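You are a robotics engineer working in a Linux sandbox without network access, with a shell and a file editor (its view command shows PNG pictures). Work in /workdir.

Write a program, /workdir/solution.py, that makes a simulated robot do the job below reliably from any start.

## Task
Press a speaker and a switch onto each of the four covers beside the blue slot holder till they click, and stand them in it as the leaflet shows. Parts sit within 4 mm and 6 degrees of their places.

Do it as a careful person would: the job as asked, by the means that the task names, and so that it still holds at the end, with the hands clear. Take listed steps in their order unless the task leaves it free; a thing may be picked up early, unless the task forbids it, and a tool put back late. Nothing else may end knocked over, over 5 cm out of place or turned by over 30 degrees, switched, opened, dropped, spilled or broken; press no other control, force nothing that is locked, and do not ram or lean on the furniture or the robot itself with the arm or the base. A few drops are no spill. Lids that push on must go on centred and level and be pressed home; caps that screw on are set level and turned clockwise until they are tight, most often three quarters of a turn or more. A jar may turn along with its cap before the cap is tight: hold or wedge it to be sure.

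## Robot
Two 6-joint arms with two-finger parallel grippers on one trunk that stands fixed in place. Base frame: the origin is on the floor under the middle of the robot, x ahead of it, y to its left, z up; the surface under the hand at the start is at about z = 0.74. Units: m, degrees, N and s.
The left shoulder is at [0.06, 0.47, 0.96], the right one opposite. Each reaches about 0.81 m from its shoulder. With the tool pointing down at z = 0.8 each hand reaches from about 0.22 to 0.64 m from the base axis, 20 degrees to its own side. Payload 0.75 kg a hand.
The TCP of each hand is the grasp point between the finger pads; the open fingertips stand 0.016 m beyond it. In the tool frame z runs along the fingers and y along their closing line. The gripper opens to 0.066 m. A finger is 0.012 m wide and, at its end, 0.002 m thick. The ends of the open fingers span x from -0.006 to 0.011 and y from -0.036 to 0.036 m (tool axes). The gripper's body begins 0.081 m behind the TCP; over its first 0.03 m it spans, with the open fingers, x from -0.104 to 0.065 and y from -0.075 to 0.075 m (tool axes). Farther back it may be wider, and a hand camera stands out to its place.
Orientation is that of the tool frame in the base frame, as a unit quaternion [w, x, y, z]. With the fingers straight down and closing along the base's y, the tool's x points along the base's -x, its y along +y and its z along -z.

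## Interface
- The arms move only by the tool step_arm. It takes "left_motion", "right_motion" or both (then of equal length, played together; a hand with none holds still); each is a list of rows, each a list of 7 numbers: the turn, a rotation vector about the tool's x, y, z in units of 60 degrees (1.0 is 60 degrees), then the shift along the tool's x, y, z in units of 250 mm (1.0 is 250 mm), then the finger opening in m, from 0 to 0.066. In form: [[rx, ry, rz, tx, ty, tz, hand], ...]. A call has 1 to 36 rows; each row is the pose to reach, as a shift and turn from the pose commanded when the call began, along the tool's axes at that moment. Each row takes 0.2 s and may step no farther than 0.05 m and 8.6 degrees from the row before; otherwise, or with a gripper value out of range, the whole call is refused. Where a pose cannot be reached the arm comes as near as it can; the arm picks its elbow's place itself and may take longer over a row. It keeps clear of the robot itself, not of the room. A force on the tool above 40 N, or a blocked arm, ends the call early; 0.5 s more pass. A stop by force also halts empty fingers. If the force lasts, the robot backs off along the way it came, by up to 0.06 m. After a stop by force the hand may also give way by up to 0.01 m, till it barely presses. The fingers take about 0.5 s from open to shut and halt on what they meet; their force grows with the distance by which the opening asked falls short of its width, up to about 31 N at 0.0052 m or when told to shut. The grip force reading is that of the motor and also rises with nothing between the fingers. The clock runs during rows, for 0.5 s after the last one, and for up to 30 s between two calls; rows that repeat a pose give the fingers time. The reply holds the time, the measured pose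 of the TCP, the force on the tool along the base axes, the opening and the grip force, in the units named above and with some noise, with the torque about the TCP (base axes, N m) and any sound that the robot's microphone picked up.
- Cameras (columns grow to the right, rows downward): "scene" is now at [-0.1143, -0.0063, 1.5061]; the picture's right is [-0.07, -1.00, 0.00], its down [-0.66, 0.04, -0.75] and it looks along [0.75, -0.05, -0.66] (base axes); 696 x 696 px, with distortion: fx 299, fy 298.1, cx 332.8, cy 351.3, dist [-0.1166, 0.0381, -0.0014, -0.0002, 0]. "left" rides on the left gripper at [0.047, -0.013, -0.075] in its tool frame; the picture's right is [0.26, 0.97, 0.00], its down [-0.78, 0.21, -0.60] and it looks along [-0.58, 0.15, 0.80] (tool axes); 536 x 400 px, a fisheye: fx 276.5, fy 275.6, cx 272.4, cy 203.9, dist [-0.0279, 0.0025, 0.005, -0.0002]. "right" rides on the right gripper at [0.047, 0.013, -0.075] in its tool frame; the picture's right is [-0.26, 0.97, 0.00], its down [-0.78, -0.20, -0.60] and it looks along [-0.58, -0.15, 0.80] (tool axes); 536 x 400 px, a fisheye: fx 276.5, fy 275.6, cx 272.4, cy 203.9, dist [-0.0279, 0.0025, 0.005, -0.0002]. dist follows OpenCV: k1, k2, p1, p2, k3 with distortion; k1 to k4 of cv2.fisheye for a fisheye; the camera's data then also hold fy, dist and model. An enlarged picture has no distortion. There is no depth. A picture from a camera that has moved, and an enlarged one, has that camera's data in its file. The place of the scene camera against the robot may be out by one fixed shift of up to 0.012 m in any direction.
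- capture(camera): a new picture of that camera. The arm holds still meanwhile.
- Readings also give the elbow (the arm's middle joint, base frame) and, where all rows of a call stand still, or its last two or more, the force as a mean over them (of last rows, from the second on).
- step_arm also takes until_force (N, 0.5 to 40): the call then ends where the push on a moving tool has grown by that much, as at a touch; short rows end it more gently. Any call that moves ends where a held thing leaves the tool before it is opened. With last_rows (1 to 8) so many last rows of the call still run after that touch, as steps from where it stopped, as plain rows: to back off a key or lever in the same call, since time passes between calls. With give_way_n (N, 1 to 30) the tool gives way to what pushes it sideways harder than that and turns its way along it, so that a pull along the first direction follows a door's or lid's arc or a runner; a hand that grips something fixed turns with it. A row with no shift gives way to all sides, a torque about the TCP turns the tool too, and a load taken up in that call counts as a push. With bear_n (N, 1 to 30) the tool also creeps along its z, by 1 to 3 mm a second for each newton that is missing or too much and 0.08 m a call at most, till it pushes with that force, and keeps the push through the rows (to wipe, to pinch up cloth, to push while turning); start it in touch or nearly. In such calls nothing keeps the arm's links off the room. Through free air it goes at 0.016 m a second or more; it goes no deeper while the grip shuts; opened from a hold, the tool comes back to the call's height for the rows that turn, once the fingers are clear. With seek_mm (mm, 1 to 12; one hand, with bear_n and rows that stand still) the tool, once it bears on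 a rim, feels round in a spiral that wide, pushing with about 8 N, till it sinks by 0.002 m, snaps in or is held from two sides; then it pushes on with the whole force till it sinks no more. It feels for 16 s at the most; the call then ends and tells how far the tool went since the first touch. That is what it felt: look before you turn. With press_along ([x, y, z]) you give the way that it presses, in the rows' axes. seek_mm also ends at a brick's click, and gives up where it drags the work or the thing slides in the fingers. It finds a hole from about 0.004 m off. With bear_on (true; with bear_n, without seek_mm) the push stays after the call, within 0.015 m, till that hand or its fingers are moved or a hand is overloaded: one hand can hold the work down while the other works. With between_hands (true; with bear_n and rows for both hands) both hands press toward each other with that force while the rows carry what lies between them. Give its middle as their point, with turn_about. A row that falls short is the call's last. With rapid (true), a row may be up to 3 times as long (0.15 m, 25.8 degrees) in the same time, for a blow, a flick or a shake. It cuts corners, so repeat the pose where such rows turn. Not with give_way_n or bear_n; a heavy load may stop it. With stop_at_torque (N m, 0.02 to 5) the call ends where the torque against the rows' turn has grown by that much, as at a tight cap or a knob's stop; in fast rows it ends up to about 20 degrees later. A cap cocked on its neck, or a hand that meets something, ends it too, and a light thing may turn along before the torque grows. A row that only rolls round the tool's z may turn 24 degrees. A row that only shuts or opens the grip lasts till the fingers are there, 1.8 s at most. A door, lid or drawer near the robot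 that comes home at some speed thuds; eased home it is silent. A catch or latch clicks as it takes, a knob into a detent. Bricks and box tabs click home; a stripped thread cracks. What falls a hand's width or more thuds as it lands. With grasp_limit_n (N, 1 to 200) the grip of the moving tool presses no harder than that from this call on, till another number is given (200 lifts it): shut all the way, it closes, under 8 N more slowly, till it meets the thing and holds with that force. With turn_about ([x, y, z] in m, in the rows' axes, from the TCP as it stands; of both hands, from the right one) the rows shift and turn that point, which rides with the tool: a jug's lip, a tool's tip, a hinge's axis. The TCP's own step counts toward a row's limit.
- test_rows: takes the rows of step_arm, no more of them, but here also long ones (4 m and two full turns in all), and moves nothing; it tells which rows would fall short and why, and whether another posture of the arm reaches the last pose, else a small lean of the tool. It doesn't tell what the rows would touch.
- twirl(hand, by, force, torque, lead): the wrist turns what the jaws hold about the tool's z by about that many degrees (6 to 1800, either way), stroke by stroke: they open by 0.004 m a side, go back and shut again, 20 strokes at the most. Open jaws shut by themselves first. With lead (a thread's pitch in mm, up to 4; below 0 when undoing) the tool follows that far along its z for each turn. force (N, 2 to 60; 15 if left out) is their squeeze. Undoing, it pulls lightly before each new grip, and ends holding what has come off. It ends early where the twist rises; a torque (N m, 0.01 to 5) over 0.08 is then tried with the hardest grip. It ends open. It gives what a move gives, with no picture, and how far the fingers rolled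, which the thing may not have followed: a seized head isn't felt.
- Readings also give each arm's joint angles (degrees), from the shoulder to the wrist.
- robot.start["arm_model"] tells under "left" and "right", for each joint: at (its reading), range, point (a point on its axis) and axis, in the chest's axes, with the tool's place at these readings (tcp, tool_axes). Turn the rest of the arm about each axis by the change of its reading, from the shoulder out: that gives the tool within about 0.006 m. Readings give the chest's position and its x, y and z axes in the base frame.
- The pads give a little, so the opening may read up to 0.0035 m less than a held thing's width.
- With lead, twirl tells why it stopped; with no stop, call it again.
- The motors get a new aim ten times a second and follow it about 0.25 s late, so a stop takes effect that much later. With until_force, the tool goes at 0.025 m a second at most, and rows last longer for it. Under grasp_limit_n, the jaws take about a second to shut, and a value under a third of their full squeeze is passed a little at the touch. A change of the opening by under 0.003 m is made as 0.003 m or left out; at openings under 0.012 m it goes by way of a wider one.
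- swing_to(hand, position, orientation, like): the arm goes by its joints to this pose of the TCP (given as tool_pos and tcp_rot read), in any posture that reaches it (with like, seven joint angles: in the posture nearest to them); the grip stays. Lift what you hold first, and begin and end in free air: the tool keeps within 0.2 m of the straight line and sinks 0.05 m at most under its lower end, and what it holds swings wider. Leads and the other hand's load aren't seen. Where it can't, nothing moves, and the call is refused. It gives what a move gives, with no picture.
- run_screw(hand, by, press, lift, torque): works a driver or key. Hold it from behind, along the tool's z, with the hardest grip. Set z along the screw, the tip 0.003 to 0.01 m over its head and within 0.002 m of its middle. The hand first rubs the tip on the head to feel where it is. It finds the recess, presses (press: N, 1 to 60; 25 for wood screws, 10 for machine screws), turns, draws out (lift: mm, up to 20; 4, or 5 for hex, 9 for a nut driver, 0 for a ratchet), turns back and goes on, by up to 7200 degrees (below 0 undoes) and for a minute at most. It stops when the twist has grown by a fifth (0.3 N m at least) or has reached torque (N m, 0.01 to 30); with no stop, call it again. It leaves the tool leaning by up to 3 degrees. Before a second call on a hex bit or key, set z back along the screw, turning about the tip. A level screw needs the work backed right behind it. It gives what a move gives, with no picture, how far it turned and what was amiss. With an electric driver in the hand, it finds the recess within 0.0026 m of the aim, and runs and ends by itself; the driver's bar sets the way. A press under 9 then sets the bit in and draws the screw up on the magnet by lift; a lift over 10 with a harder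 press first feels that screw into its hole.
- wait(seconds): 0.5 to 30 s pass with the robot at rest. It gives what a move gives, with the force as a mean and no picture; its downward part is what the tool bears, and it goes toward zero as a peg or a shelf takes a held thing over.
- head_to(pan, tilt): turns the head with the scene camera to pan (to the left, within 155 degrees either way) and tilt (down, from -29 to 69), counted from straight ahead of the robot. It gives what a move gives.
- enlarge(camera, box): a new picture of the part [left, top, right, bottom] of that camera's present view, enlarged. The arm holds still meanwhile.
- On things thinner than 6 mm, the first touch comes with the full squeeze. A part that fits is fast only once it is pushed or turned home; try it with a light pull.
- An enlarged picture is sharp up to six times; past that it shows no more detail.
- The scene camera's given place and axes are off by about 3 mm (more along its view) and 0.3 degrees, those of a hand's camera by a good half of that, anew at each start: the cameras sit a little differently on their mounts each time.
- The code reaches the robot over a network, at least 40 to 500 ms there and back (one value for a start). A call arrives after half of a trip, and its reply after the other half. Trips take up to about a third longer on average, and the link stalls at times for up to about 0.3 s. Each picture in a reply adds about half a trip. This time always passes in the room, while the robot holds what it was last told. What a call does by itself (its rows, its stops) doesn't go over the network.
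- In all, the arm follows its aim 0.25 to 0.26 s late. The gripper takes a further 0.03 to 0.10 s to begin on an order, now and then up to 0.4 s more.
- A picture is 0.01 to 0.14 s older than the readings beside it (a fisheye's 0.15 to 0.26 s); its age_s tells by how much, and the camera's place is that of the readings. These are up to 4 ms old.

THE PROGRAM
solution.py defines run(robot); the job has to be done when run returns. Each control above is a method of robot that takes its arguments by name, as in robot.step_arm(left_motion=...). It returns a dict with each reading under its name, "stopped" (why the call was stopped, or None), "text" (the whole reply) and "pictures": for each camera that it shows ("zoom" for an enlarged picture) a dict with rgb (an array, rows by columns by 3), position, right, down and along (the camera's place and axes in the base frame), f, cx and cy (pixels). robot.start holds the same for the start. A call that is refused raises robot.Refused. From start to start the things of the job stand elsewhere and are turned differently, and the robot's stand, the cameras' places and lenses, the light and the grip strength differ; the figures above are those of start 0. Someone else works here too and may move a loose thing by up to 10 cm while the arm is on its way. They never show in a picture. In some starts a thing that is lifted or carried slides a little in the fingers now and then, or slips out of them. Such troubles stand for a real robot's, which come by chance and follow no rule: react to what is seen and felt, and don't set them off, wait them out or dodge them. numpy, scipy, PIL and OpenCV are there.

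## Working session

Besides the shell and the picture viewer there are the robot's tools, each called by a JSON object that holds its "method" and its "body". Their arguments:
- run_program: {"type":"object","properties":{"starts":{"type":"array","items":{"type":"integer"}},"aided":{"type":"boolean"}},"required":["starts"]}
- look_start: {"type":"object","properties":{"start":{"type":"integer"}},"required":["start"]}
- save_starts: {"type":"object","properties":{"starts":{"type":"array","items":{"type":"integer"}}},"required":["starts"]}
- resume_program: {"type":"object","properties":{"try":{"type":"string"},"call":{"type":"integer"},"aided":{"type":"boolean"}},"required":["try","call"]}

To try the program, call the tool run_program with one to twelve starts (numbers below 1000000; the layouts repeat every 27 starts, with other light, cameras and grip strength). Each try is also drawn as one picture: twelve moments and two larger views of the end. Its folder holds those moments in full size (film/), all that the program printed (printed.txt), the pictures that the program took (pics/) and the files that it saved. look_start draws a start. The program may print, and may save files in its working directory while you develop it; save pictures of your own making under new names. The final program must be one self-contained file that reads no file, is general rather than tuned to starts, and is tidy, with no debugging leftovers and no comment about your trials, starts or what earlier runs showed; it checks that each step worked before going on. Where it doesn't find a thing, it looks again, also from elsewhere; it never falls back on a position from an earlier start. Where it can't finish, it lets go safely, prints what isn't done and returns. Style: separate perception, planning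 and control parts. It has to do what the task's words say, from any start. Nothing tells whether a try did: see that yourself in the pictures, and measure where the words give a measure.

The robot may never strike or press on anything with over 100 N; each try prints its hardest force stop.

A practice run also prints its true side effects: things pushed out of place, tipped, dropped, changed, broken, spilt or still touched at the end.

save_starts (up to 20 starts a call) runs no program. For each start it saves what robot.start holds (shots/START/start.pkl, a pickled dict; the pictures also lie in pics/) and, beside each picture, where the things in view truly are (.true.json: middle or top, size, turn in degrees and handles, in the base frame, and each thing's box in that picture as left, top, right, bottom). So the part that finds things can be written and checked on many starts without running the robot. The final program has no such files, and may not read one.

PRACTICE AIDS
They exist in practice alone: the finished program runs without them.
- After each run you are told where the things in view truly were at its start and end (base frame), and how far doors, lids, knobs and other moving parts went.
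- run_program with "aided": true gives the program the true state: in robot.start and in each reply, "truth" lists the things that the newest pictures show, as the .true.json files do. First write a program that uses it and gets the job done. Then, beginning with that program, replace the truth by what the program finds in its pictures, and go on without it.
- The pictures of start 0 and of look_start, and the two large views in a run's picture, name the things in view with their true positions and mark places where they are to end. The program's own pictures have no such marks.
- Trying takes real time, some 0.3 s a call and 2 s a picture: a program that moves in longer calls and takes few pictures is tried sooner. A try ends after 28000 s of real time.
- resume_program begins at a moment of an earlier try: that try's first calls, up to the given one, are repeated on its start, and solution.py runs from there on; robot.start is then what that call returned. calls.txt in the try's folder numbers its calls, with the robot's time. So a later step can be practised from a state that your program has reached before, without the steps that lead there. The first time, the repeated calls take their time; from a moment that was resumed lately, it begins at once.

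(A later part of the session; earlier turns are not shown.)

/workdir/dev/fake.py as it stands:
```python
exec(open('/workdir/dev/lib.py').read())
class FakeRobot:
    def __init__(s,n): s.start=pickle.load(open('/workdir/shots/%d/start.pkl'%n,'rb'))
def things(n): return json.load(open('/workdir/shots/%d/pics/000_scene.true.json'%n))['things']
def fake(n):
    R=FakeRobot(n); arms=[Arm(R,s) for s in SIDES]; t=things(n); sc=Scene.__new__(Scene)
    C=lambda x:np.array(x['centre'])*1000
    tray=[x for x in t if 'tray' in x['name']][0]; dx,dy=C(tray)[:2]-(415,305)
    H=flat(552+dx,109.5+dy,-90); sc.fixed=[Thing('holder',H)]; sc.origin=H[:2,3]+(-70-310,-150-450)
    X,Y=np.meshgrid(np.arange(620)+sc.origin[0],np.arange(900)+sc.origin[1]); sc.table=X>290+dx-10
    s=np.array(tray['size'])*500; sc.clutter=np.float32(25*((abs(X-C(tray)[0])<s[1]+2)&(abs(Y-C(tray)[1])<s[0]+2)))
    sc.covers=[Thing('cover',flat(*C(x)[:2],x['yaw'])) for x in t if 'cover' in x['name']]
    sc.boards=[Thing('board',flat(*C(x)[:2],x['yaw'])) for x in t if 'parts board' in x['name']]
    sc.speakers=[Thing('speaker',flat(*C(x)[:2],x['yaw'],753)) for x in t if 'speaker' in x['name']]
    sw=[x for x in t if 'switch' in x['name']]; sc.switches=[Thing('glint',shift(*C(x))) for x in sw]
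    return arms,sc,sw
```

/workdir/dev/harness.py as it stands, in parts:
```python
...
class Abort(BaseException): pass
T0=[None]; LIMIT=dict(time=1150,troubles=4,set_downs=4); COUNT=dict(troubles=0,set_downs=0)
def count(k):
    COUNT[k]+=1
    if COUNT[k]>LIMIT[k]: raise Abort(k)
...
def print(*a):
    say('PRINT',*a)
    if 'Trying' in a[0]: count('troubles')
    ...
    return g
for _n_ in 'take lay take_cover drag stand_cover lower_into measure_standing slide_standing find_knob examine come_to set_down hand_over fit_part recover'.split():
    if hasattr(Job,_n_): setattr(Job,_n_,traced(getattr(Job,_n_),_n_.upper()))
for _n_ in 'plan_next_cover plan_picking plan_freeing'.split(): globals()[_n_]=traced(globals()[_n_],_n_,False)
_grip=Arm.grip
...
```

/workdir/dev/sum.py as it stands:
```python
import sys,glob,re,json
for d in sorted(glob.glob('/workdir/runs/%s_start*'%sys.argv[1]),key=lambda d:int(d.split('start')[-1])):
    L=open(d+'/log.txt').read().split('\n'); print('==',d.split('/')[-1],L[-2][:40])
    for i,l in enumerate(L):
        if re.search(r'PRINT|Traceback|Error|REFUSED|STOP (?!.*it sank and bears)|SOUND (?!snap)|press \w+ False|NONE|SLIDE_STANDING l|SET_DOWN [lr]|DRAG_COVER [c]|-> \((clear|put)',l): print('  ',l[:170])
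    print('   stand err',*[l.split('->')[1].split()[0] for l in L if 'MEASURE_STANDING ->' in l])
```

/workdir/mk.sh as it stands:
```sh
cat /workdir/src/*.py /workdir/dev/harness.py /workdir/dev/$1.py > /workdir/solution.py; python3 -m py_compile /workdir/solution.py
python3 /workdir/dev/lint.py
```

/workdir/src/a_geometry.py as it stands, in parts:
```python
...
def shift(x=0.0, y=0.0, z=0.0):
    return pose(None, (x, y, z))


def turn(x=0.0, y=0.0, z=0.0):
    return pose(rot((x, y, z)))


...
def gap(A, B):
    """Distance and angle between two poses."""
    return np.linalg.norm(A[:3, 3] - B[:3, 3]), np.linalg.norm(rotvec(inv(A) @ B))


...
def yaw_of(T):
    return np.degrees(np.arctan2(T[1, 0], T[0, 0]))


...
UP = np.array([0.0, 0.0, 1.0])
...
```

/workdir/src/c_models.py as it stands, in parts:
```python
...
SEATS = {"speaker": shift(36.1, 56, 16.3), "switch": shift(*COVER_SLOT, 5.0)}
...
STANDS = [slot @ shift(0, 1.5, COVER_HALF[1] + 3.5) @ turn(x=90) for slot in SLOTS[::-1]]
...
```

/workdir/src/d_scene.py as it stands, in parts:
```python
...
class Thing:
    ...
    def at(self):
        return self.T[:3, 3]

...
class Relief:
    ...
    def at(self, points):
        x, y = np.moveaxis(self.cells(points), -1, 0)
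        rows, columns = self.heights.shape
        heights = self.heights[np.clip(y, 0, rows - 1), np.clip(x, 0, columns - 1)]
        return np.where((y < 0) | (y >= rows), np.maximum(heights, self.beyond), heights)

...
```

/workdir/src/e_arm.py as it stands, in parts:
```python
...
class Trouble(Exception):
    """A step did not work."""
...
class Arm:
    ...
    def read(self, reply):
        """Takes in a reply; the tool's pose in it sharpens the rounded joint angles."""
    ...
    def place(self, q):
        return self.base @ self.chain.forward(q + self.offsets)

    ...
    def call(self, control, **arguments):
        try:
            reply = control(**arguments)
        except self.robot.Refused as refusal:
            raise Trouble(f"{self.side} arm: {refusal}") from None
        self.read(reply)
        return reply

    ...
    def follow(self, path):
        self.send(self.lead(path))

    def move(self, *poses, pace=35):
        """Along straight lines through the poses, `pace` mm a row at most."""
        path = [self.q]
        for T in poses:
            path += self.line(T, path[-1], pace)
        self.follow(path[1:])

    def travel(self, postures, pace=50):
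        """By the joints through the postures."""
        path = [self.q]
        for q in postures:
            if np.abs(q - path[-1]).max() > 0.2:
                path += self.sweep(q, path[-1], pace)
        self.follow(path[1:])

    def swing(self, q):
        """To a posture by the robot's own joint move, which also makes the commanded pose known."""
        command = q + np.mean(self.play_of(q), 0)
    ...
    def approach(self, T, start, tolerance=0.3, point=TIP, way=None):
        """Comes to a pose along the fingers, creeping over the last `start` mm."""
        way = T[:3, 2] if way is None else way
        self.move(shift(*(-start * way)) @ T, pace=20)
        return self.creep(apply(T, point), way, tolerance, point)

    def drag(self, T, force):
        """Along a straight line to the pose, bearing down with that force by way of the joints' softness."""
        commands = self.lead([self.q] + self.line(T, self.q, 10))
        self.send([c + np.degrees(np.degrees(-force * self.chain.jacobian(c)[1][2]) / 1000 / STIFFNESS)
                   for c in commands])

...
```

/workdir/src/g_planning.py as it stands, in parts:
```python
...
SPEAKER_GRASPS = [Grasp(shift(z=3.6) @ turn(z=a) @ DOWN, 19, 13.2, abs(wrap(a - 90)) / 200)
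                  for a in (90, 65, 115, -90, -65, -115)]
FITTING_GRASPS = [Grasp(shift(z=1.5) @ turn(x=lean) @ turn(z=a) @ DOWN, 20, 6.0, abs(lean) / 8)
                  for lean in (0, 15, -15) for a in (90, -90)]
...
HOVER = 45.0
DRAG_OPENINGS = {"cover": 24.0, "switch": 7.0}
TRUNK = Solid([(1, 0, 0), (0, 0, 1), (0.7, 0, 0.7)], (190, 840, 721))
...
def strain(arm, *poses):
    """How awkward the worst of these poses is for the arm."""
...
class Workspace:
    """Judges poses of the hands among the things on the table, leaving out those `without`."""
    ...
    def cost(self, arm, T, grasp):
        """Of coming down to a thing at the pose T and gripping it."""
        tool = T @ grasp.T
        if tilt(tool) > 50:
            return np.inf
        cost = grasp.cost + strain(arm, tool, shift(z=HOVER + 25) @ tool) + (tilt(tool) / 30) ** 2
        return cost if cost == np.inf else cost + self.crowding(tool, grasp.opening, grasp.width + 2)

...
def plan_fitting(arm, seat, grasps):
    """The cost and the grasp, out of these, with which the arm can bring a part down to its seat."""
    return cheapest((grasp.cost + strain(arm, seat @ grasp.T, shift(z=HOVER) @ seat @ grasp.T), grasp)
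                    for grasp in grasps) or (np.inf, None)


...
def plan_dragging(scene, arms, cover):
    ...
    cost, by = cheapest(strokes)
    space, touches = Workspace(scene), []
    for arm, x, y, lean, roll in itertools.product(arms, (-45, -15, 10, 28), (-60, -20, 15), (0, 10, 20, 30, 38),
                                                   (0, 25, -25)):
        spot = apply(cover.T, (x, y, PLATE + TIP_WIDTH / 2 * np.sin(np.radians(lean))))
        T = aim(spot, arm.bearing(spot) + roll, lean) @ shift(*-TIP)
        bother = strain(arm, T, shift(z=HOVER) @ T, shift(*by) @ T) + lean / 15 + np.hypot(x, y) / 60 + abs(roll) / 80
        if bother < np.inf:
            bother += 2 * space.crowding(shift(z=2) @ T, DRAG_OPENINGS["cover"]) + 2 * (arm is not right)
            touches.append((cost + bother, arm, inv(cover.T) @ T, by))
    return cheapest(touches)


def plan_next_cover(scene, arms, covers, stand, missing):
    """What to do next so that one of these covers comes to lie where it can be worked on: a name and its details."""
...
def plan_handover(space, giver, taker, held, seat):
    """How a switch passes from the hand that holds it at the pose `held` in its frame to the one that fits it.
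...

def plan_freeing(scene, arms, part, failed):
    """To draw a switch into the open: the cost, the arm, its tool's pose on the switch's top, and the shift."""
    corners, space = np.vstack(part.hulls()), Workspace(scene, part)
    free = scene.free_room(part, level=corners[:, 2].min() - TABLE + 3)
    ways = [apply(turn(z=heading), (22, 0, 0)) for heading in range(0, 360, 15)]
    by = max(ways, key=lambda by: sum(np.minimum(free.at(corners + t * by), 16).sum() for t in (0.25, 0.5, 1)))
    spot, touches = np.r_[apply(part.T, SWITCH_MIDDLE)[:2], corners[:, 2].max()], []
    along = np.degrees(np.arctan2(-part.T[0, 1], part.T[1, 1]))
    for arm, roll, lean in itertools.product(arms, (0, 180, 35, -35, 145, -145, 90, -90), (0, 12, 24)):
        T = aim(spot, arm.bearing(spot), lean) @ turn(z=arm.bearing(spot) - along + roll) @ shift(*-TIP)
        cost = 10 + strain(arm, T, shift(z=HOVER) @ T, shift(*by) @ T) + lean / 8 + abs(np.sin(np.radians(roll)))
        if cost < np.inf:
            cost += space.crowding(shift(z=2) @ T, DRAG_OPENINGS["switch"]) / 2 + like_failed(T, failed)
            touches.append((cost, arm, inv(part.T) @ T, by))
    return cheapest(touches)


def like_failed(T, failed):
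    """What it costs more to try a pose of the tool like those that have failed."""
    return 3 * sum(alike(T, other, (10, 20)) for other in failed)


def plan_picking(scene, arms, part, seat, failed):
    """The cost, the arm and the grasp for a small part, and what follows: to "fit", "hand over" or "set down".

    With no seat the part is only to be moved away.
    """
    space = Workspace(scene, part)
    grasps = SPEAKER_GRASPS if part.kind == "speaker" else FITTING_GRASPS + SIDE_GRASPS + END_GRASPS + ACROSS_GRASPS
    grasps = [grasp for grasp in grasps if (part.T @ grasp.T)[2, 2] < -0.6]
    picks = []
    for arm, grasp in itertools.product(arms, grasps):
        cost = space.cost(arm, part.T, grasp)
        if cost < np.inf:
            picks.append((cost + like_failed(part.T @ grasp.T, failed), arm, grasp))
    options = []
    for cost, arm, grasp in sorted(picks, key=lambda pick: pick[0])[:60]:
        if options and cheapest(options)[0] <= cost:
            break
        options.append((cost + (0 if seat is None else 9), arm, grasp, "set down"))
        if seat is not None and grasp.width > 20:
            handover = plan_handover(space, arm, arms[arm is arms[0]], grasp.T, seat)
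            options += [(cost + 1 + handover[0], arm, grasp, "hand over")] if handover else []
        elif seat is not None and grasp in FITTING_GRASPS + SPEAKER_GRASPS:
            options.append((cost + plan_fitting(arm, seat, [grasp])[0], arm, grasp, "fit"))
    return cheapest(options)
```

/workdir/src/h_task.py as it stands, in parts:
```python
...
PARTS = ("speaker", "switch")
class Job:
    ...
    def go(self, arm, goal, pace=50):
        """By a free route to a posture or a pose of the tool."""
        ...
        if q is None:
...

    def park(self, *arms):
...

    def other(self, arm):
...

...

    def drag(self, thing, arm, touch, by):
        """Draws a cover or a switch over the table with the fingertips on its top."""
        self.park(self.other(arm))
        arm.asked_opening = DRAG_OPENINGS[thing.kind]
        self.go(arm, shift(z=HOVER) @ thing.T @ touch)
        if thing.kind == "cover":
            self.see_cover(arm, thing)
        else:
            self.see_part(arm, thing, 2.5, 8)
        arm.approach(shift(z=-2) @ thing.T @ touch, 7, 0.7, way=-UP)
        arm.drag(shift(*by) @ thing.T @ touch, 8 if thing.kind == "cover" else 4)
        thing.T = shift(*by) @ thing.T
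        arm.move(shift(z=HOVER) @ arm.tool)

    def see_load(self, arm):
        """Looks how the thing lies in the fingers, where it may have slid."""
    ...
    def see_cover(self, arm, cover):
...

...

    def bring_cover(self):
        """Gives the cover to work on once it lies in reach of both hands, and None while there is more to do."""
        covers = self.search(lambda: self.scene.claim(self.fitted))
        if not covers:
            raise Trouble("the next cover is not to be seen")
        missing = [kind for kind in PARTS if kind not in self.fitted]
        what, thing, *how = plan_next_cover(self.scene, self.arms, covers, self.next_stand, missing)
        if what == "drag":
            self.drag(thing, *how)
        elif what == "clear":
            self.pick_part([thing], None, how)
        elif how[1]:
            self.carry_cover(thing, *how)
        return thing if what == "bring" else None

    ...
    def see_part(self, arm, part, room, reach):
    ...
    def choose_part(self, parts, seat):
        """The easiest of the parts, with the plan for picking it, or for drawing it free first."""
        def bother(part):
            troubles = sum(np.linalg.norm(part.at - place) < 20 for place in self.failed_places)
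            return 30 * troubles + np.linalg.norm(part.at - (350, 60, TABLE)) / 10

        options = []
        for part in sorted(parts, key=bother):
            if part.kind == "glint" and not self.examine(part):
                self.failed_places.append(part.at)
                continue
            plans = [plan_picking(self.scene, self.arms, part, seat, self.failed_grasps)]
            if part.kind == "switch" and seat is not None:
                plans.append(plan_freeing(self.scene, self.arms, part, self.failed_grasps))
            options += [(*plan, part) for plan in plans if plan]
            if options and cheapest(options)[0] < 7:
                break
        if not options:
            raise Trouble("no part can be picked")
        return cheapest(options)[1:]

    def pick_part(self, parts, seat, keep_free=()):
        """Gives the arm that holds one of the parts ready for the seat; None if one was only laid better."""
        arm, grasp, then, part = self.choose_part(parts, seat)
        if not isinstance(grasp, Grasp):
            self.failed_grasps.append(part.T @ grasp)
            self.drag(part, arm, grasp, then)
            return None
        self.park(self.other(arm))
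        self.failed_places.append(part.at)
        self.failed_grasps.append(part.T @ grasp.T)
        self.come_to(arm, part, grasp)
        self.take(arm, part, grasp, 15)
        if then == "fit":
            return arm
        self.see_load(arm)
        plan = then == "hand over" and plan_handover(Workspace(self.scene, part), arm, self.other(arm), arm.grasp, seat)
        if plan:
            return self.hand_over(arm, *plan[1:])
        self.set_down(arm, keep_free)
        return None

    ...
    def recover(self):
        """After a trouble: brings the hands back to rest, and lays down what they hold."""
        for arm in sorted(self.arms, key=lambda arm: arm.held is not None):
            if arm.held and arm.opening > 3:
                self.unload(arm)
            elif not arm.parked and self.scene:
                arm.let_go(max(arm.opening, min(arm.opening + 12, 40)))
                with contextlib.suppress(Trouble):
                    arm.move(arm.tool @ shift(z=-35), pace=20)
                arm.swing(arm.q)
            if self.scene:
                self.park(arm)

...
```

```bash
cd /workdir && cat > dev/t25.py <<'E'
exec(open('/workdir/dev/fake.py').read())
import time
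for n in (0,1,2,3):
    arms,sc,sw=fake(n)
    t=time.time(); plan=plan_next_cover(sc,arms,sc.covers,sc.fixed[0].T@STANDS[0],list(PARTS)); print(n,plan[0],plan[2][:3,3].round(),yaw_of(plan[2]),time.time()-t)
    cover=plan[1]; cover.T=plan[2]; seat=cover.T@SEATS['switch']
    print('  seat',seat[:3,3].round(),[ [round(plan_fitting(a,seat,[g])[0],1) for g in FITTING_GRASPS] for a in arms])
    for x,g in zip(sw,sc.switches):
        c=g.at.copy()
        if abs(x['tilt']-90)>3: continue
        for a in (0,180):
            g.kind,g.T='switch',shift(*c[:2],c[2]+0.4)@turn(z=x['yaw']+a)@turn(y=90)@shift(z=-3); t=time.time(); p=plan_picking(sc,arms,g,seat,[])
            if p:
                space=Workspace(sc,g); arm,gr=p[1:3]; h=plan_handover(space,arm,arms[arm is arms[0]],gr.T,seat)
                print('   ',c.round(),round(x['yaw']+a),'%.1f'%p[0],arm.side,gr.width,'pick %.1f'%space.cost(arm,g.T,gr),'gc %.1f strain %.1f'%(gr.cost,strain(arm,g.T@gr.T)),p[3],h and round(h[0],1),'%.1fs'%(time.time()-t))
        g.kind,g.T='glint',shift(*c)
E
python3 dev/t25.py
```

```text
0 bring [360. -45. 740.] 90.0 1.01920485496521
  seat [368.   0. 745.] [[np.float64(0.6), np.float64(0.6), inf, inf, np.float64(2.1), np.float64(2.0)], [np.float64(0.7), np.float64(0.7), inf, inf, np.float64(2.1), np.float64(2.0)]]
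    [307. 181. 743.] -80 2.7 left 26.8 pick 0.8 gc 0.0 strain 0.3 hand over 1.0 0.8s
    [307. 181. 743.] 100 2.8 left 26.8 pick 0.8 gc 0.0 strain 0.3 hand over 1.0 0.9s
    [302. 112. 743.] 73 2.3 left 26.8 pick 0.4 gc 0.0 strain 0.3 hand over 1.0 1.0s
    [302. 112. 743.] 253 2.2 left 26.8 pick 0.2 gc 0.0 strain 0.1 hand over 1.0 1.0s
    [302.  53. 743.] 77 2.2 right 26.8 pick 0.2 gc 0.0 strain 0.1 hand over 0.9 1.1s
    [302.  53. 743.] 257 2.2 left 26.8 pick 0.2 gc 0.0 strain 0.1 hand over 1.0 0.9s
1 clear [360. -45. 740.] 90.0 1.4640672206878662
  seat [368.   0. 745.] [[np.float64(0.6), np.float64(0.6), inf, inf, np.float64(2.1), np.float64(2.0)], [np.float64(0.7), np.float64(0.6), inf, inf, np.float64(2.1), np.float64(2.0)]]
    [297.  98. 743.] -163 2.3 left 26.8 pick 0.3 gc 0.0 strain 0.2 hand over 0.9 1.0s
    [297.  98. 743.] 17 2.2 left 26.8 pick 0.3 gc 0.0 strain 0.2 hand over 0.9 0.8s
2 bring [360. -45. 740.] 90.0 1.178650140762329
  seat [368.   0. 745.] [[np.float64(0.6), np.float64(0.6), inf, inf, np.float64(2.1), np.float64(2.0)], [np.float64(0.6), np.float64(0.6), inf, inf, np.float64(2.1), np.float64(2.0)]]
    [311. 180. 743.] -82 3.3 left 26.8 pick 1.4 gc 0.6 strain 0.2 hand over 0.9 0.7s
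    [311. 180. 743.] 98 3.8 left 26.8 pick 1.8 gc 1.0 strain 0.3 hand over 0.9 0.7s
    [300.  56. 743.] 90 2.3 right 26.8 pick 0.3 gc 0.0 strain 0.2 hand over 0.9 1.1s
    [300.  56. 743.] 270 2.1 left 26.8 pick 0.2 gc 0.0 strain 0.1 hand over 0.9 0.9s
    [318. 111. 743.] 51 10.5 left 26.8 pick 7.8 gc 4.1 strain 0.3 hand over 1.7 0.4s
    [318. 111. 743.] 231 11.6 left 13.5 pick 2.6 gc 2.2 strain 0.0 set down 2.0 0.3s
3 bring [340.  40. 740.] 180.0 1.0970020294189453
  seat [295.  48. 745.] [[np.float64(0.1), np.float64(0.3), np.float64(2.0), np.float64(2.2), np.float64(2.0), np.float64(2.2)], [np.float64(0.9), np.float64(1.0), inf, inf, np.float64(2.2), np.float64(1.9)]]
    [362. 286. 749.] 83 8.6 left 26.8 pick 6.4 gc 3.4 strain 0.3 hand over 1.3 0.6s
    [362. 286. 749.] 263 4.4 left 26.8 pick 1.5 gc 0.8 strain 0.2 hand over 1.9 0.6s
    [310. 250. 743.] 16 2.6 left 26.8 pick 0.4 gc 0.0 strain 0.3 hand over 1.2 0.7s
    [310. 250. 743.] 196 2.6 left 26.8 pick 0.4 gc 0.0 strain 0.3 hand over 1.2 0.9s
    [310. 144. 743.] 17 2.9 left 26.8 pick 0.7 gc 0.0 strain 0.2 hand over 1.2 0.7s
    [310. 144. 743.] 197 2.6 left 26.8 pick 0.4 gc 0.0 strain 0.2 hand over 1.2 0.9s
    [305. 200. 743.] 156 3.0 left 26.8 pick 0.1 gc 0.0 strain 0.0 hand over 1.9 0.8s
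    [305. 200. 743.] 336 2.9 left 26.8 pick 0.7 gc 0.0 strain 0.6 hand over 1.2 0.6s
```

```bash
cd /workdir && python3 - <<'E'
import re
def sub(f,a,b):
    s=open(f).read(); assert s.count(a)==1,(f,a,s.count(a)); open(f,'w').write(s.replace(a,b))
g='src/g_planning.py'; h='src/h_task.py'; e='src/e_arm.py'
s=open(g).read(); i=s.index('def plan_freeing'); j=s.index('def like_failed'); open(g,'w').write(s[:i]+s[j:])
sub(g,'DRAG_OPENINGS = {"cover": 24.0, "switch": 7.0}','DRAG_OPENING = 24.0')
sub(g,'DRAG_OPENINGS["cover"]','DRAG_OPENING')
sub(g,'''    grasps = [grasp for grasp in grasps if (part.T @ grasp.T)[2, 2] < -0.6]
    picks = []
''','''    grasps = [grasp for grasp in grasps if (part.T @ grasp.T)[2, 2] < -0.6]
    fitting = SPEAKER_GRASPS if part.kind == "speaker" else FITTING_GRASPS
    detour = 0 if seat is None else 8 + min(50, *(plan_fitting(arm, seat, fitting)[0] for arm in arms))
    picks = []
''')
sub(g,'options.append((cost + (0 if seat is None else 9), arm, grasp, "set down"))','options.append((cost + detour, arm, grasp, "set down"))')
sub(g,'grasp in FITTING_GRASPS + SPEAKER_GRASPS:','grasp in fitting:')
sub(h,'''    def drag(self, thing, arm, touch, by):
        """Draws a cover or a switch over the table with the fingertips on its top."""
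        self.park(self.other(arm))
        arm.asked_opening = DRAG_OPENINGS[thing.kind]
        self.go(arm, shift(z=HOVER) @ thing.T @ touch)
        if thing.kind == "cover":
            self.see_cover(arm, thing)
        else:
            self.see_part(arm, thing, 2.5, 8)
        arm.approach(shift(z=-2) @ thing.T @ touch, 7, 0.7, way=-UP)
        arm.drag(shift(*by) @ thing.T @ touch, 8 if thing.kind == "cover" else 4)
        thing.T = shift(*by) @ thing.T
        arm.move(shift(z=HOVER) @ arm.tool)

''','')
sub(h,'''    def bring_cover(self):''','''    def drag_cover(self, cover, arm, touch, by):
        """Draws a cover over the table with the fingertips on its plate."""
        self.park(self.other(arm))
        arm.asked_opening = DRAG_OPENING
        self.go(arm, shift(z=HOVER) @ cover.T @ touch)
        self.see_cover(arm, cover)
        arm.approach(shift(z=-2) @ cover.T @ touch, 7, 0.7, way=-UP)
        arm.drag(shift(*by) @ cover.T @ touch, 8)
        cover.T = shift(*by) @ cover.T
        arm.move(shift(z=HOVER) @ arm.tool)

    def bring_cover(self):''')
sub(h,'self.drag(thing, *how)','self.drag_cover(thing, *how)')
sub(h,'''            plans = [plan_picking(self.scene, self.arms, part, seat, self.failed_grasps)]
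            if part.kind == "switch" and seat is not None:
                plans.append(plan_freeing(self.scene, self.arms, part, self.failed_grasps))
            options += [(*plan, part) for plan in plans if plan]
''','''            plan = plan_picking(self.scene, self.arms, part, seat, self.failed_grasps)
            options += [(*plan, part)] if plan else []
''')
sub(h,'with the plan for picking it, or for drawing it free first.','with the plan for picking it.')
sub(h,'''        if not isinstance(grasp, Grasp):
            self.failed_grasps.append(part.T @ grasp)
            self.drag(part, arm, grasp, then)
            return None
''','')
sub(h,'''            if arm.held and arm.opening > 3:
''','''            arm.pause()
            if arm.held and arm.opening > 3:
''')
sub(e,'''        self.follow(path[1:])

    def swing(self, q):''','''        self.follow(path[1:])
        self.check_arrival(self.place(postures[-1]))

    def check_arrival(self, T):
        if gap(self.tool, T)[0] > 11:
            self.swing(self.q)
            raise Trouble(f"the {self.side} arm does not get to {T[:3, 3].round()}")

    def pause(self):
        self.call(self.robot.wait, seconds=0.5)

    def swing(self, q):''')
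sub(e,'''        self.move(shift(*(-start * way)) @ T, pace=20)
''','''        self.move(shift(*(-start * way)) @ T, pace=20)
        self.check_arrival(shift(*(-start * way)) @ T)
''')
sub('dev/harness.py',"take_cover drag stand_cover","take_cover drag_cover stand_cover")
sub('dev/harness.py',"plan_next_cover plan_picking plan_freeing","plan_next_cover plan_picking")
sub('dev/harness.py',"LIMIT=dict(time=1150,troubles=4,set_downs=4)","LIMIT=dict(time=1300,troubles=5,set_downs=5)")
E
sh mk.sh x21
```

```text
no attribute part size 1010
no attribute part shape 1011
```

{"method": "run_program", "body": {"starts": [0,1,2,3,4,5,6,7], "aided": true}}

```text
start 0: the program ran to its end; ended at 1029 s after 597 calls; force stops 0; side effects: none; picture: runs/036_start0/film.png
truly, at the start (base frame, m): bare safe cover middle [0.399, -0.056, 0.749], turned -87.0 degrees; bare safe cover middle [0.402, -0.232, 0.749], turned -159.0 degrees; bare safe cover middle [0.603, -0.055, 0.749], turned -84.0 degrees; bare safe cover middle [0.626, -0.212, 0.749], turned -93.0 degrees; green safe speaker middle [0.4, 0.172, 0.756], turned -90.0 degrees; silver power switch middle [0.307, 0.181, 0.743], turned -80.0 degrees; green safe speaker middle [0.4, 0.136, 0.756], turned -90.0 degrees; silver power switch middle [0.302, 0.112, 0.743], turned 73.0 degrees; green safe speaker middle [0.4, 0.1, 0.756], turned -90.0 degrees; silver power switch middle [0.302, 0.053, 0.743], turned 77.0 degrees; green safe speaker middle [0.4, 0.064, 0.756], turned -90.0 degrees; silver power switch middle [0.358, 0.064, 0.757], turned -90.0 degrees; white parts board middle [0.378, 0.118, 0.747], turned -90.0 degrees; grey tray middle [0.415, 0.305, 0.751], turned -90.0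 degrees
truly, at the end (base frame, m): bare safe cover middle [0.626, 0.11, 0.821], turned -90.0 degrees; bare safe cover middle [0.581, 0.11, 0.821], turned -90.0 degrees; bare safe cover middle [0.491, 0.11, 0.821], turned -90.0 degrees; bare safe cover middle [0.536, 0.11, 0.821], turned -90.0 degrees; green safe speaker middle [0.497, 0.074, 0.878], turned -90.0 degrees; silver power switch middle [0.491, 0.065, 0.813], turned -90.0 degrees; green safe speaker middle [0.542, 0.074, 0.878], turned -90.0 degrees; silver power switch middle [0.581, 0.065, 0.813], turned -90.0 degrees; green safe speaker middle [0.587, 0.074, 0.878], turned -90.0 degrees; silver power switch middle [0.626, 0.065, 0.813], turned -90.0 degrees; green safe speaker middle [0.632, 0.074, 0.878], turned -90.0 degrees; silver power switch middle [0.536, 0.065, 0.813], turned -90.0 degrees; yellow cloth middle [0.452, 0.537, 0.756], its own corners [[0.421, 0.619, 0.741], [0.372, 0.531, 0.76], [0.416, 0.433, 0.741], [0.537, 0.543, 0.741]], 30% lying open; grey tray middle [0.415, 0.305, 0.751], turned -90.0 degrees; green circuit board middle [0.535, -0.467, 0.752], turned -90.0 degrees; red door shell middle [0.535, -0.634, 0.748], turned -90.0 degrees

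start 1: the program ran to its end; ended at 1106 s after 587 calls; force stops 0; side effects: none; picture: runs/036_start1/film.png
truly, at the start (base frame, m): bare safe cover middle [0.417, -0.116, 0.749], turned -85.0 degrees; bare safe cover middle [0.413, -0.292, 0.749], turned -70.0 degrees; bare safe cover middle [0.599, -0.071, 0.749], turned -10.0 degrees; bare safe cover middle [0.643, -0.284, 0.749], turned -44.0 degrees; green safe speaker middle [0.403, 0.166, 0.756], turned -86.0 degrees; silver power switch middle [0.332, 0.141, 0.747], turned -150.0 degrees; green safe speaker middle [0.406, 0.13, 0.756], turned -86.0 degrees; silver power switch middle [0.297, 0.098, 0.743], turned -163.0 degrees; green safe speaker middle [0.408, 0.094, 0.756], turned -86.0 degrees; silver power switch middle [0.337, -0.014, 0.743], turned -168.0 degrees; green safe speaker middle [0.411, 0.058, 0.756], turned -86.0 degrees; silver power switch middle [0.369, 0.056, 0.757], turned -86.0 degrees; white parts board middle [0.385, 0.111, 0.747], turned -86.0 degrees; grey tray middle [0.415, 0.305, 0.751], turned -90.0 degrees
truly, at the end (base frame, m): bare safe cover middle [0.626, 0.111, 0.821], turned -90.0 degrees; bare safe cover middle [0.581, 0.109, 0.821], turned -90.0 degrees; bare safe cover middle [0.491, 0.112, 0.821], turned -90.0 degrees; bare safe cover middle [0.536, 0.109, 0.821], turned -90.0 degrees; green safe speaker middle [0.497, 0.076, 0.878], turned -90.0 degrees; silver power switch middle [0.491, 0.067, 0.813], turned -90.0 degrees; green safe speaker middle [0.542, 0.073, 0.878], turned -90.0 degrees; silver power switch middle [0.536, 0.064, 0.813], turned -90.0 degrees; green safe speaker middle [0.587, 0.073, 0.878], turned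 -90.0 degrees; silver power switch middle [0.581, 0.064, 0.813], turned -90.0 degrees; green safe speaker middle [0.632, 0.075, 0.878], turned -90.0 degrees; silver power switch middle [0.626, 0.066, 0.813], turned -90.0 degrees; yellow cloth middle [0.452, 0.537, 0.756], its own corners [[0.421, 0.619, 0.741], [0.372, 0.531, 0.76], [0.416, 0.433, 0.741], [0.537, 0.543, 0.741]], 30% lying open; grey tray middle [0.415, 0.305, 0.751], turned -90.0 degrees; green circuit board middle [0.535, -0.467, 0.752], turned -90.0 degrees; red door shell middle [0.535, -0.634, 0.748], turned -90.0 degrees

start 2: the program ran to its end; ended at 882 s after 520 calls; force stops 0; side effects: none; picture: runs/036_start2/film.png
truly, at the start (base frame, m): bare safe cover middle [0.394, -0.043, 0.749], turned -89.0 degrees; bare safe cover middle [0.387, -0.255, 0.749], turned -165.0 degrees; bare safe cover middle [0.572, -0.051, 0.749], turned -87.0 degrees; bare safe cover middle [0.587, -0.21, 0.749], turned 0.0 degrees; green safe speaker middle [0.4, 0.169, 0.756], turned -91.0 degrees; silver power switch middle [0.311, 0.18, 0.743], turned -82.0 degrees; green safe speaker middle [0.399, 0.133, 0.756], turned -91.0 degrees; silver power switch middle [0.357, 0.133, 0.757], turned -91.0 degrees; green safe speaker middle [0.399, 0.097, 0.756], turned -91.0 degrees; silver power switch middle [0.3, 0.056, 0.743], turned 90.0 degrees; green safe speaker middle [0.398, 0.061, 0.756], turned -91.0 degrees; silver power switch middle [0.318, 0.111, 0.743], turned 51.0 degrees; white parts board middle [0.377, 0.115, 0.747], turned -91.0 degrees; grey tray middle [0.415, 0.305, 0.751], turned -90.0 degrees
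truly, at the end (base frame, m): bare safe cover middle [0.626, 0.111, 0.821], turned -90.0 degrees; bare safe cover middle [0.581, 0.11, 0.821], turned -90.0 degrees; bare safe cover middle [0.491, 0.11, 0.821], turned -90.0 degrees; bare safe cover middle [0.536, 0.109, 0.821], turned -90.0 degrees; green safe speaker middle [0.497, 0.074, 0.878], turned -90.0 degrees; silver power switch middle [0.536, 0.064, 0.813], turned -90.0 degrees; green safe speaker middle [0.542, 0.073, 0.878], turned -90.0 degrees; silver power switch middle [0.581, 0.065, 0.813], turned -90.0 degrees; green safe speaker middle [0.587, 0.074, 0.878], turned -90.0 degrees; silver power switch middle [0.626, 0.066, 0.813], turned -90.0 degrees; green safe speaker middle [0.632, 0.075, 0.878], turned -90.0 degrees; silver power switch middle [0.491, 0.065, 0.813], turned -90.0 degrees; yellow cloth middle [0.452, 0.537, 0.756], its own corners [[0.421, 0.619, 0.741], [0.372, 0.531, 0.76], [0.416, 0.433, 0.741], [0.537, 0.543, 0.741]], 30% lying open; grey tray middle [0.415, 0.305, 0.751], turned -90.0 degrees; green circuit board middle [0.535, -0.467, 0.752], turned -90.0 degrees; red door shell middle [0.535, -0.634, 0.748], turned -90.0 degrees

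start 3: the program ran to its end; ended at 609 s after 378 calls; force stops 0; side effects: none; picture: runs/036_start3/film.png
truly, at the start (base frame, m): bare safe cover middle [0.398, 0.041, 0.749], turned -95.0 degrees; bare safe cover middle [0.405, -0.115, 0.749], turned -90.0 degrees; bare safe cover middle [0.604, 0.04, 0.749], turned -92.0 degrees; bare safe cover middle [0.585, -0.115, 0.749], turned -90.0 degrees; green safe speaker middle [0.417, 0.274, 0.756], turned -94.0 degrees; silver power switch middle [0.362, 0.286, 0.749], turned 83.0 degrees; green safe speaker middle [0.415, 0.238, 0.756], turned -94.0 degrees; silver power switch middle [0.31, 0.25, 0.743], turned 16.0 degrees; green safe speaker middle [0.412, 0.202, 0.756], turned -94.0 degrees; silver power switch middle [0.31, 0.144, 0.743], turned 17.0 degrees; green safe speaker middle [0.409, 0.166, 0.756], turned -94.0 degrees; silver power switch middle [0.305, 0.2, 0.743], turned 156.0 degrees; white parts board middle [0.391, 0.221, 0.747], turned -94.0 degrees; grey tray middle [0.415, 0.405, 0.751], turned -90.0 degrees; green test cell middle [0.66, 0.44, 0.765], turned -90.0 degrees; green test cell middle [0.615, 0.53, 0.765], turned -90.0 degrees
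truly, at the end (base frame, m): bare safe cover middle [0.626, 0.209, 0.821], turned -90.0 degrees; bare safe cover middle [0.35, 0.023, 0.749], turned 180.0 degrees; bare safe cover middle [0.604, 0.04, 0.749], turned -92.0 degrees; bare safe cover middle [0.585, -0.115, 0.749], turned -90.0 degrees; green safe speaker middle [0.417, 0.274, 0.756], turned -94.0 degrees; silver power switch middle [0.362, 0.286, 0.749], turned 81.0 degrees; green safe speaker middle [0.415, 0.238, 0.756], turned -94.0 degrees; silver power switch middle [0.31, 0.25, 0.743], turned 16.0 degrees; green safe speaker middle [0.313, -0.032, 0.758], turned 180.0 degrees; silver power switch middle [0.626, 0.164, 0.813], turned -90.0 degrees; green safe speaker middle [0.632, 0.173, 0.878], turned -90.0 degrees; silver power switch middle [0.305, 0.032, 0.748], turned 180.0 degrees; grey tray middle [0.415, 0.405, 0.751], turned -90.0 degrees; white parts board middle [0.391, 0.221, 0.747], turned -94.0 degrees; red door shell middle [0.535, -0.534, 0.748], turned -90.0 degrees; green circuit board middle [0.535, -0.367, 0.752], turned -90.0 degrees

start 4: the program ran to its end; ended at 919 s after 565 calls; force stops 0; side effects: none; picture: runs/036_start4/film.png
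truly, at the start (base frame, m): bare safe cover middle [0.355, -0.11, 0.749], turned -90.0 degrees; bare safe cover middle [0.367, -0.264, 0.749], turned -176.0 degrees; bare safe cover middle [0.598, -0.097, 0.749], turned -7.0 degrees; bare safe cover middle [0.553, -0.299, 0.749], turned -27.0 degrees; green safe speaker middle [0.368, 0.103, 0.756], turned -89.0 degrees; silver power switch middle [0.254, 0.133, 0.743], turned -35.0 degrees; green safe speaker middle [0.369, 0.067, 0.756], turned -89.0 degrees; silver power switch middle [0.29, 0.142, 0.743], turned -130.0 degrees; green safe speaker middle [0.369, 0.031, 0.756], turned -89.0 degrees; silver power switch middle [0.265, 0.036, 0.743], turned -163.0 degrees; green safe speaker middle [0.37, -0.005, 0.756], turned -89.0 degrees; silver power switch middle [0.32, 0.044, 0.749], turned -92.0 degrees; white parts board middle [0.347, 0.049, 0.747], turned -89.0 degrees; grey tray middle [0.365, 0.255, 0.751], turned -90.0 degrees; green test cell middle [0.61, 0.29, 0.765], turned -90.0 degrees; green test cell middle [0.565, 0.38, 0.765], turned -90.0 degrees
truly, at the end (base frame, m): bare safe cover middle [0.576, 0.061, 0.821], turned -90.0 degrees; bare safe cover middle [0.486, 0.06, 0.821], turned -90.0 degrees; bare safe cover middle [0.441, 0.06, 0.821], turned -90.0 degrees; bare safe cover middle [0.531, 0.059, 0.821], turned -90.0 degrees; green safe speaker middle [0.537, 0.023, 0.878], turned -90.0 degrees; silver power switch middle [0.441, 0.015, 0.813], turned -90.0 degrees; green safe speaker middle [0.582, 0.025, 0.878], turned -90.0 degrees; silver power switch middle [0.486, 0.015, 0.813], turned -90.0 degrees; green safe speaker middle [0.447, 0.024, 0.878], turned -91.0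 degrees; silver power switch middle [0.531, 0.014, 0.813], turned -90.0 degrees; green safe speaker middle [0.492, 0.024, 0.878], turned -90.0 degrees; silver power switch middle [0.576, 0.016, 0.813], turned -90.0 degrees; yellow cloth middle [0.402, 0.487, 0.756], its own corners [[0.371, 0.569, 0.741], [0.322, 0.481, 0.76], [0.366, 0.383, 0.741], [0.487, 0.493, 0.741]], 30% lying open; green circuit board middle [0.485, -0.517, 0.752], turned -90.0 degrees; grey tray middle [0.365, 0.255, 0.751], turned -90.0 degrees; black loupe middle [0.565, 0.44, 0.755], turned -90.0 degrees

start 5: the program ran to its end; ended at 990 s after 610 calls; force stops 0; side effects: wj kitting tipped; wj kitting on the floor; picture: runs/036_start5/film.png
truly, at the start (base frame, m): bare safe cover middle [0.385, -0.058, 0.749], turned -85.0 degrees; bare safe cover middle [0.393, -0.211, 0.749], turned -93.0 degrees; bare safe cover middle [0.599, -0.056, 0.749], turned -93.0 degrees; bare safe cover middle [0.594, -0.21, 0.749], turned -93.0 degrees; green safe speaker middle [0.403, 0.165, 0.756], turned -92.0 degrees; silver power switch middle [0.361, 0.166, 0.757], turned -92.0 degrees; green safe speaker middle [0.402, 0.129, 0.756], turned -92.0 degrees; silver power switch middle [0.301, 0.211, 0.743], turned 30.0 degrees; green safe speaker middle [0.401, 0.093, 0.756], turned -92.0 degrees; silver power switch middle [0.331, 0.097, 0.747], turned -170.0 degrees; green safe speaker middle [0.4, 0.057, 0.756], turned -92.0 degrees; silver power switch middle [0.305, 0.049, 0.743], turned -52.0 degrees; grey tray middle [0.415, 0.305, 0.751], turned -90.0 degrees; white parts board middle [0.38, 0.112, 0.747], turned -92.0 degrees; green test cell middle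 [0.66, 0.34, 0.765], turned -90.0 degrees; green test cell middle [0.615, 0.43, 0.765], turned -90.0 degrees
truly, at the end (base frame, m): bare safe cover middle [0.626, 0.11, 0.821], turned -90.0 degrees; bare safe cover middle [0.581, 0.11, 0.821], turned -90.0 degrees; bare safe cover middle [0.352, -0.038, 0.749], turned 91.0 degrees; bare safe cover middle [0.536, 0.111, 0.821], turned -90.0 degrees; green safe speaker middle [0.296, -0.003, 0.758], turned 68.0 degrees; silver power switch middle [0.107, 0.148, 0.049], turned -23.0 degrees; green safe speaker middle [0.542, 0.075, 0.878], turned -90.0 degrees; silver power switch middle [0.536, 0.066, 0.813], turned -90.0 degrees; green safe speaker middle [0.587, 0.074, 0.878], turned -90.0 degrees; silver power switch middle [0.626, 0.065, 0.813], turned -90.0 degrees; green safe speaker middle [0.632, 0.074, 0.878], turned -90.0 degrees; silver power switch middle [0.581, 0.065, 0.813], turned -90.0 degrees; grey tray middle [0.415, 0.305, 0.751], turned -90.0 degrees; green circuit board middle [0.535, -0.467, 0.752], turned -90.0 degrees; yellow cloth middle [0.452, 0.537, 0.756], its own corners [[0.421, 0.619, 0.741], [0.372, 0.532, 0.76], [0.416, 0.433, 0.741], [0.537, 0.543, 0.741]], 30% lying open; green test cell middle [0.615, 0.43, 0.765], turned -90.0 degrees

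start 6: the program ran to its end; ended at 1061 s after 575 calls; force stops 0; side effects: none; picture: runs/036_start6/film.png
truly, at the start (base frame, m): bare safe cover middle [0.344, -0.006, 0.749], turned -93.0 degrees; bare safe cover middle [0.332, -0.153, 0.749], turned -88.0 degrees; bare safe cover middle [0.541, -0.026, 0.749], turned -129.0 degrees; bare safe cover middle [0.563, -0.238, 0.749], turned 68.0 degrees; green safe speaker middle [0.36, 0.219, 0.756], turned -85.0 degrees; silver power switch middle [0.299, 0.205, 0.749], turned 175.0 degrees; green safe speaker middle [0.363, 0.183, 0.756], turned -85.0 degrees; silver power switch middle [0.252, 0.284, 0.743], turned -168.0 degrees; green safe speaker middle [0.366, 0.147, 0.756], turned -85.0 degrees; silver power switch middle [0.311, 0.096, 0.752], turned -81.0 degrees; green safe speaker middle [0.369, 0.111, 0.756], turned -85.0 degrees; silver power switch middle [0.258, 0.1, 0.743], turned 21.0 degrees; grey tray middle [0.365, 0.355, 0.751], turned -90.0 degrees; white parts board middle [0.342, 0.163, 0.747], turned -85.0 degrees; green test cell middle [0.61, 0.39, 0.765], turned -90.0 degrees; green test cell middle [0.565, 0.48, 0.765], turned -90.0 degrees
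truly, at the end (base frame, m): bare safe cover middle [0.576, 0.16, 0.821], turned -90.0 degrees; bare safe cover middle [0.531, 0.159, 0.821], turned -90.0 degrees; bare safe cover middle [0.441, 0.159, 0.821], turned -90.0 degrees; bare safe cover middle [0.486, 0.161, 0.821], turned -90.0 degrees; green safe speaker middle [0.492, 0.125, 0.878], turned -90.0 degrees; silver power switch middle [0.486, 0.116, 0.813], turned -90.0 degrees; green safe speaker middle [0.537, 0.123, 0.878], turned -90.0 degrees; silver power switch middle [0.441, 0.114, 0.813], turned -90.0 degrees; green safe speaker middle [0.582, 0.124, 0.878], turned -90.0 degrees; silver power switch middle [0.576, 0.115, 0.813], turned -90.0 degrees; green safe speaker middle [0.447, 0.123, 0.878], turned -89.0 degrees; silver power switch middle [0.531, 0.114, 0.813], turned -90.0 degrees; grey tray middle [0.365, 0.355, 0.751], turned -90.0 degrees; yellow cloth middle [0.402, 0.587, 0.756], its own corners [[0.371, 0.669, 0.741], [0.322, 0.581, 0.76], [0.366, 0.483, 0.741], [0.487, 0.593, 0.741]], 30% lying open; green circuit board middle [0.485, -0.417, 0.752], turned -90.0 degrees; red door shell middle [0.485, -0.584, 0.748], turned -90.0 degrees

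start 7: the program ran to its end; ended at 180 s after 115 calls; force stops 0; side effects: none; picture: runs/036_start7/film.png
truly, at the start (base frame, m): bare safe cover middle [0.355, -0.01, 0.749], turned -90.0 degrees; bare safe cover middle [0.341, -0.16, 0.749], turned -90.0 degrees; bare safe cover middle [0.564, -0.014, 0.749], turned -93.0 degrees; bare safe cover middle [0.565, -0.223, 0.749], turned 123.0 degrees; green safe speaker middle [0.35, 0.202, 0.756], turned -85.0 degrees; silver power switch middle [0.266, 0.238, 0.743], turned 116.0 degrees; green safe speaker middle [0.354, 0.167, 0.756], turned -85.0 degrees; silver power switch middle [0.263, 0.194, 0.743], turned -68.0 degrees; green safe speaker middle [0.357, 0.131, 0.756], turned -85.0 degrees; silver power switch middle [0.268, 0.118, 0.743], turned -101.0 degrees; green safe speaker middle [0.361, 0.095, 0.756], turned -85.0 degrees; silver power switch middle [0.322, 0.113, 0.749], turned 26.0 degrees; white parts board middle [0.334, 0.147, 0.747], turned -85.0 degrees; grey tray middle [0.365, 0.355, 0.751], turned -90.0 degrees; green circuit board middle [0.485, -0.417, 0.752], turned -90.0 degrees; green test cell middle [0.61, 0.39, 0.765], turned -90.0 degrees
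truly, at the end (base frame, m): bare safe cover middle [0.324, 0.013, 0.758], turned 131.0 degrees; bare safe cover middle [0.341, -0.16, 0.749], turned -90.0 degrees; bare safe cover middle [0.51, -0.055, 0.749], turned -88.0 degrees; bare safe cover middle [0.565, -0.223, 0.749], turned 123.0 degrees; green safe speaker middle [0.35, 0.202, 0.756], turned -85.0 degrees; silver power switch middle [0.266, 0.238, 0.743], turned 116.0 degrees; green safe speaker middle [0.354, 0.167, 0.756], turned -85.0 degrees; silver power switch middle [0.263, 0.194, 0.743], turned -68.0 degrees; green safe speaker middle [0.357, 0.131, 0.756], turned -85.0 degrees; silver power switch middle [0.268, 0.118, 0.743], turned -101.0 degrees; green safe speaker middle [0.361, 0.095, 0.756], turned -85.0 degrees; silver power switch middle [0.322, 0.113, 0.749], turned 23.0 degrees; yellow cloth middle [0.402, 0.587, 0.756], its own corners [[0.371, 0.669, 0.741], [0.322, 0.581, 0.76], [0.366, 0.483, 0.741], [0.487, 0.593, 0.741]], 30% lying open; grey tray middle [0.365, 0.355, 0.751], turned -90.0 degrees; green circuit board middle [0.485, -0.417, 0.752], turned -90.0 degrees; red door shell middle [0.485, -0.584, 0.748], turned -90.0 degrees
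```

```bash
cd /workdir; sed -i 's/DRAG_COVER \[c\]/XXX/' dev/sum.py; python3 dev/sum.py 036
```

```text
== 036_start0 [597 1029s] END cpu 143.32
   [109 178s]   press left False [-1.  -1.1 -2.9 -0.7  1.  -1.6]
   [122 207s]   press left False [-1.  -1.4 -1.8 -1.   0.4  1.3]
   [135 237s]   press left False [-2.  -0.2 -2.  -0.2  0.2 -0.5]
   [145 265s]   press left False [-0.6 -0.4 -1.8 -0.8  0.7 -0.3]
   [147 268s] PRINT Trying again: the switch does not snap in.
   [152 273s] SET_DOWN left
   [325 585s]   press right False [ 6.  -4.7 -5.2  0.2 -1.3 -1.2]
   [597 1029s] PRINT Done: all covers stand in the holder, each with its speaker and switch.
   stand err -0.72 -0.11 -0.74 -0.01
== 036_start1 [587 1106s] END cpu 129.95
   [41 62s] plan_next_cover -> (clear glint<[333.9 -14.5 745. ] 0> <[355. -45. 740.] 90>) cpu 1.6
   [58 102s] SET_DOWN right (<[355. -45. 740.] 90>)
   [131 259s]   press left False [ 0.  -0.2 -5.2 -0.4  1.1 -0.9]
   [376 707s]   press right False [ 4.9 -3.3 -9.4  0.3 -1.5 -0.1]
   [499 928s]   press left False [-0.5 -0.7 -2.9 -0.3  1.1 -1.3]
   [587 1106s] PRINT Done: all covers stand in the holder, each with its speaker and switch.
   stand err -1.12 0.68 0.52 -1.90
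== 036_start2 [520 882s] END cpu 123.78
   [129 214s]   press left False [-5.1 -3.3 -6.4 -0.7 -0.3 -0.3]
   [246 419s]   press left False [ 0.9 -1.3 -4.2 -1.3  1.2 -1.4]
   [520 882s] PRINT Done: all covers stand in the holder, each with its speaker and switch.
   stand err -1.03 0.10 0.88 0.13
== 036_start3 [378 609s] END cpu 82.09
   [113 193s]   press right False [-5.7  5.4 -5.9  0.4  0.6 -0.6]
   [237 398s]   press right False [ 0.2 -2.3 -3.4 -1.3  1.2  0.3]
   [263 440s] STOP stopped in row 4 (left hand): the held thing left the tool; the commanded pose is now the measured one
   [263 440s] SOUND thud
   [263 440s] PRINT Trying again: left arm: stopped in row 4 (left hand): the held thing left the tool; the commanded pose is now the measured one.
   [286 475s] PRINT Trying again: the next cover is not to be seen.
   [309 508s] PRINT Trying again: the next cover is not to be seen.
   [332 542s] PRINT Trying again: the next cover is not to be seen.
   [355 575s] PRINT Trying again: the next cover is not to be seen.
   [378 609s] PRINT Trying again: the next cover is not to be seen.
   [378 609s] PRINT ABORT troubles
   stand err 0.74
== 036_start4 [565 919s] END cpu 120.23
   [181 283s] PRINT Trying again: the left hand missed a speaker.
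   [313 501s]   press right False [ 0.5  2.3 -3.9 -0.2 -1.5 -0.3]
   [325 530s]   press right False [ 1.2 -0.6 -4.6 -0.2 -1.4  0.1]
   [464 749s] PRINT Trying again: the left hand missed a speaker.
   [565 919s] PRINT Done: all covers stand in the holder, each with its speaker and switch.
   stand err -1.01 0.67 0.71 0.00
== 036_start5 [610 990s] END cpu 143.75
   [483 806s]   press left False [-2.8  0.4 -4.1 -0.4 -0.2  1.7]
   [489 810s] PRINT Trying again: a cover is not where it was.
   [494 816s] SET_DOWN left
   [500 829s] SOUND thud, thud
   [518 857s] PRINT Trying again: no part can be picked.
   [541 890s] PRINT Trying again: no part can be picked.
   [564 924s] PRINT Trying again: no part can be picked.
   [587 957s] PRINT Trying again: no part can be picked.
   [610 990s] PRINT Trying again: no part can be picked.
   [610 990s] PRINT ABORT troubles
   stand err 0.77 0.23 -0.80
== 036_start6 [575 1061s] END cpu 143.95
   [74 112s] PRINT Trying again: the left hand missed a speaker.
   [467 858s] STOP stopped in row 3 (left hand): the held thing left the tool; the commanded pose is now the measured one
   [467 858s] PRINT Trying again: left arm: stopped in row 3 (left hand): the held thing left the tool; the commanded pose is now the measured one.
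   [491 901s] SET_DOWN left ()
   [575 1061s] PRINT Done: all covers stand in the holder, each with its speaker and switch.
   stand err 0.52 2.04 -0.53 1.30
== 036_start7 [115 180s] END cpu 35.49
   [49 77s] STOP stopped in row 19 (left hand): the held thing left the tool; the commanded pose is now the measured one
   [49 77s] PRINT Trying again: left arm: stopped in row 19 (left hand): the held thing left the tool; the commanded pose is now the measured one.
   [99 155s] PRINT Trying again: no cover can be brought to where both hands reach.
   [103 161s] PRINT Trying again: no cover can be brought to where both hands reach.
   [107 168s] PRINT Trying again: no cover can be brought to where both hands reach.
   [111 174s] PRINT Trying again: no cover can be brought to where both hands reach.
   [115 180s] PRINT Trying again: no cover can be brought to where both hands reach.
   [115 180s] PRINT ABORT troubles
   stand err
```

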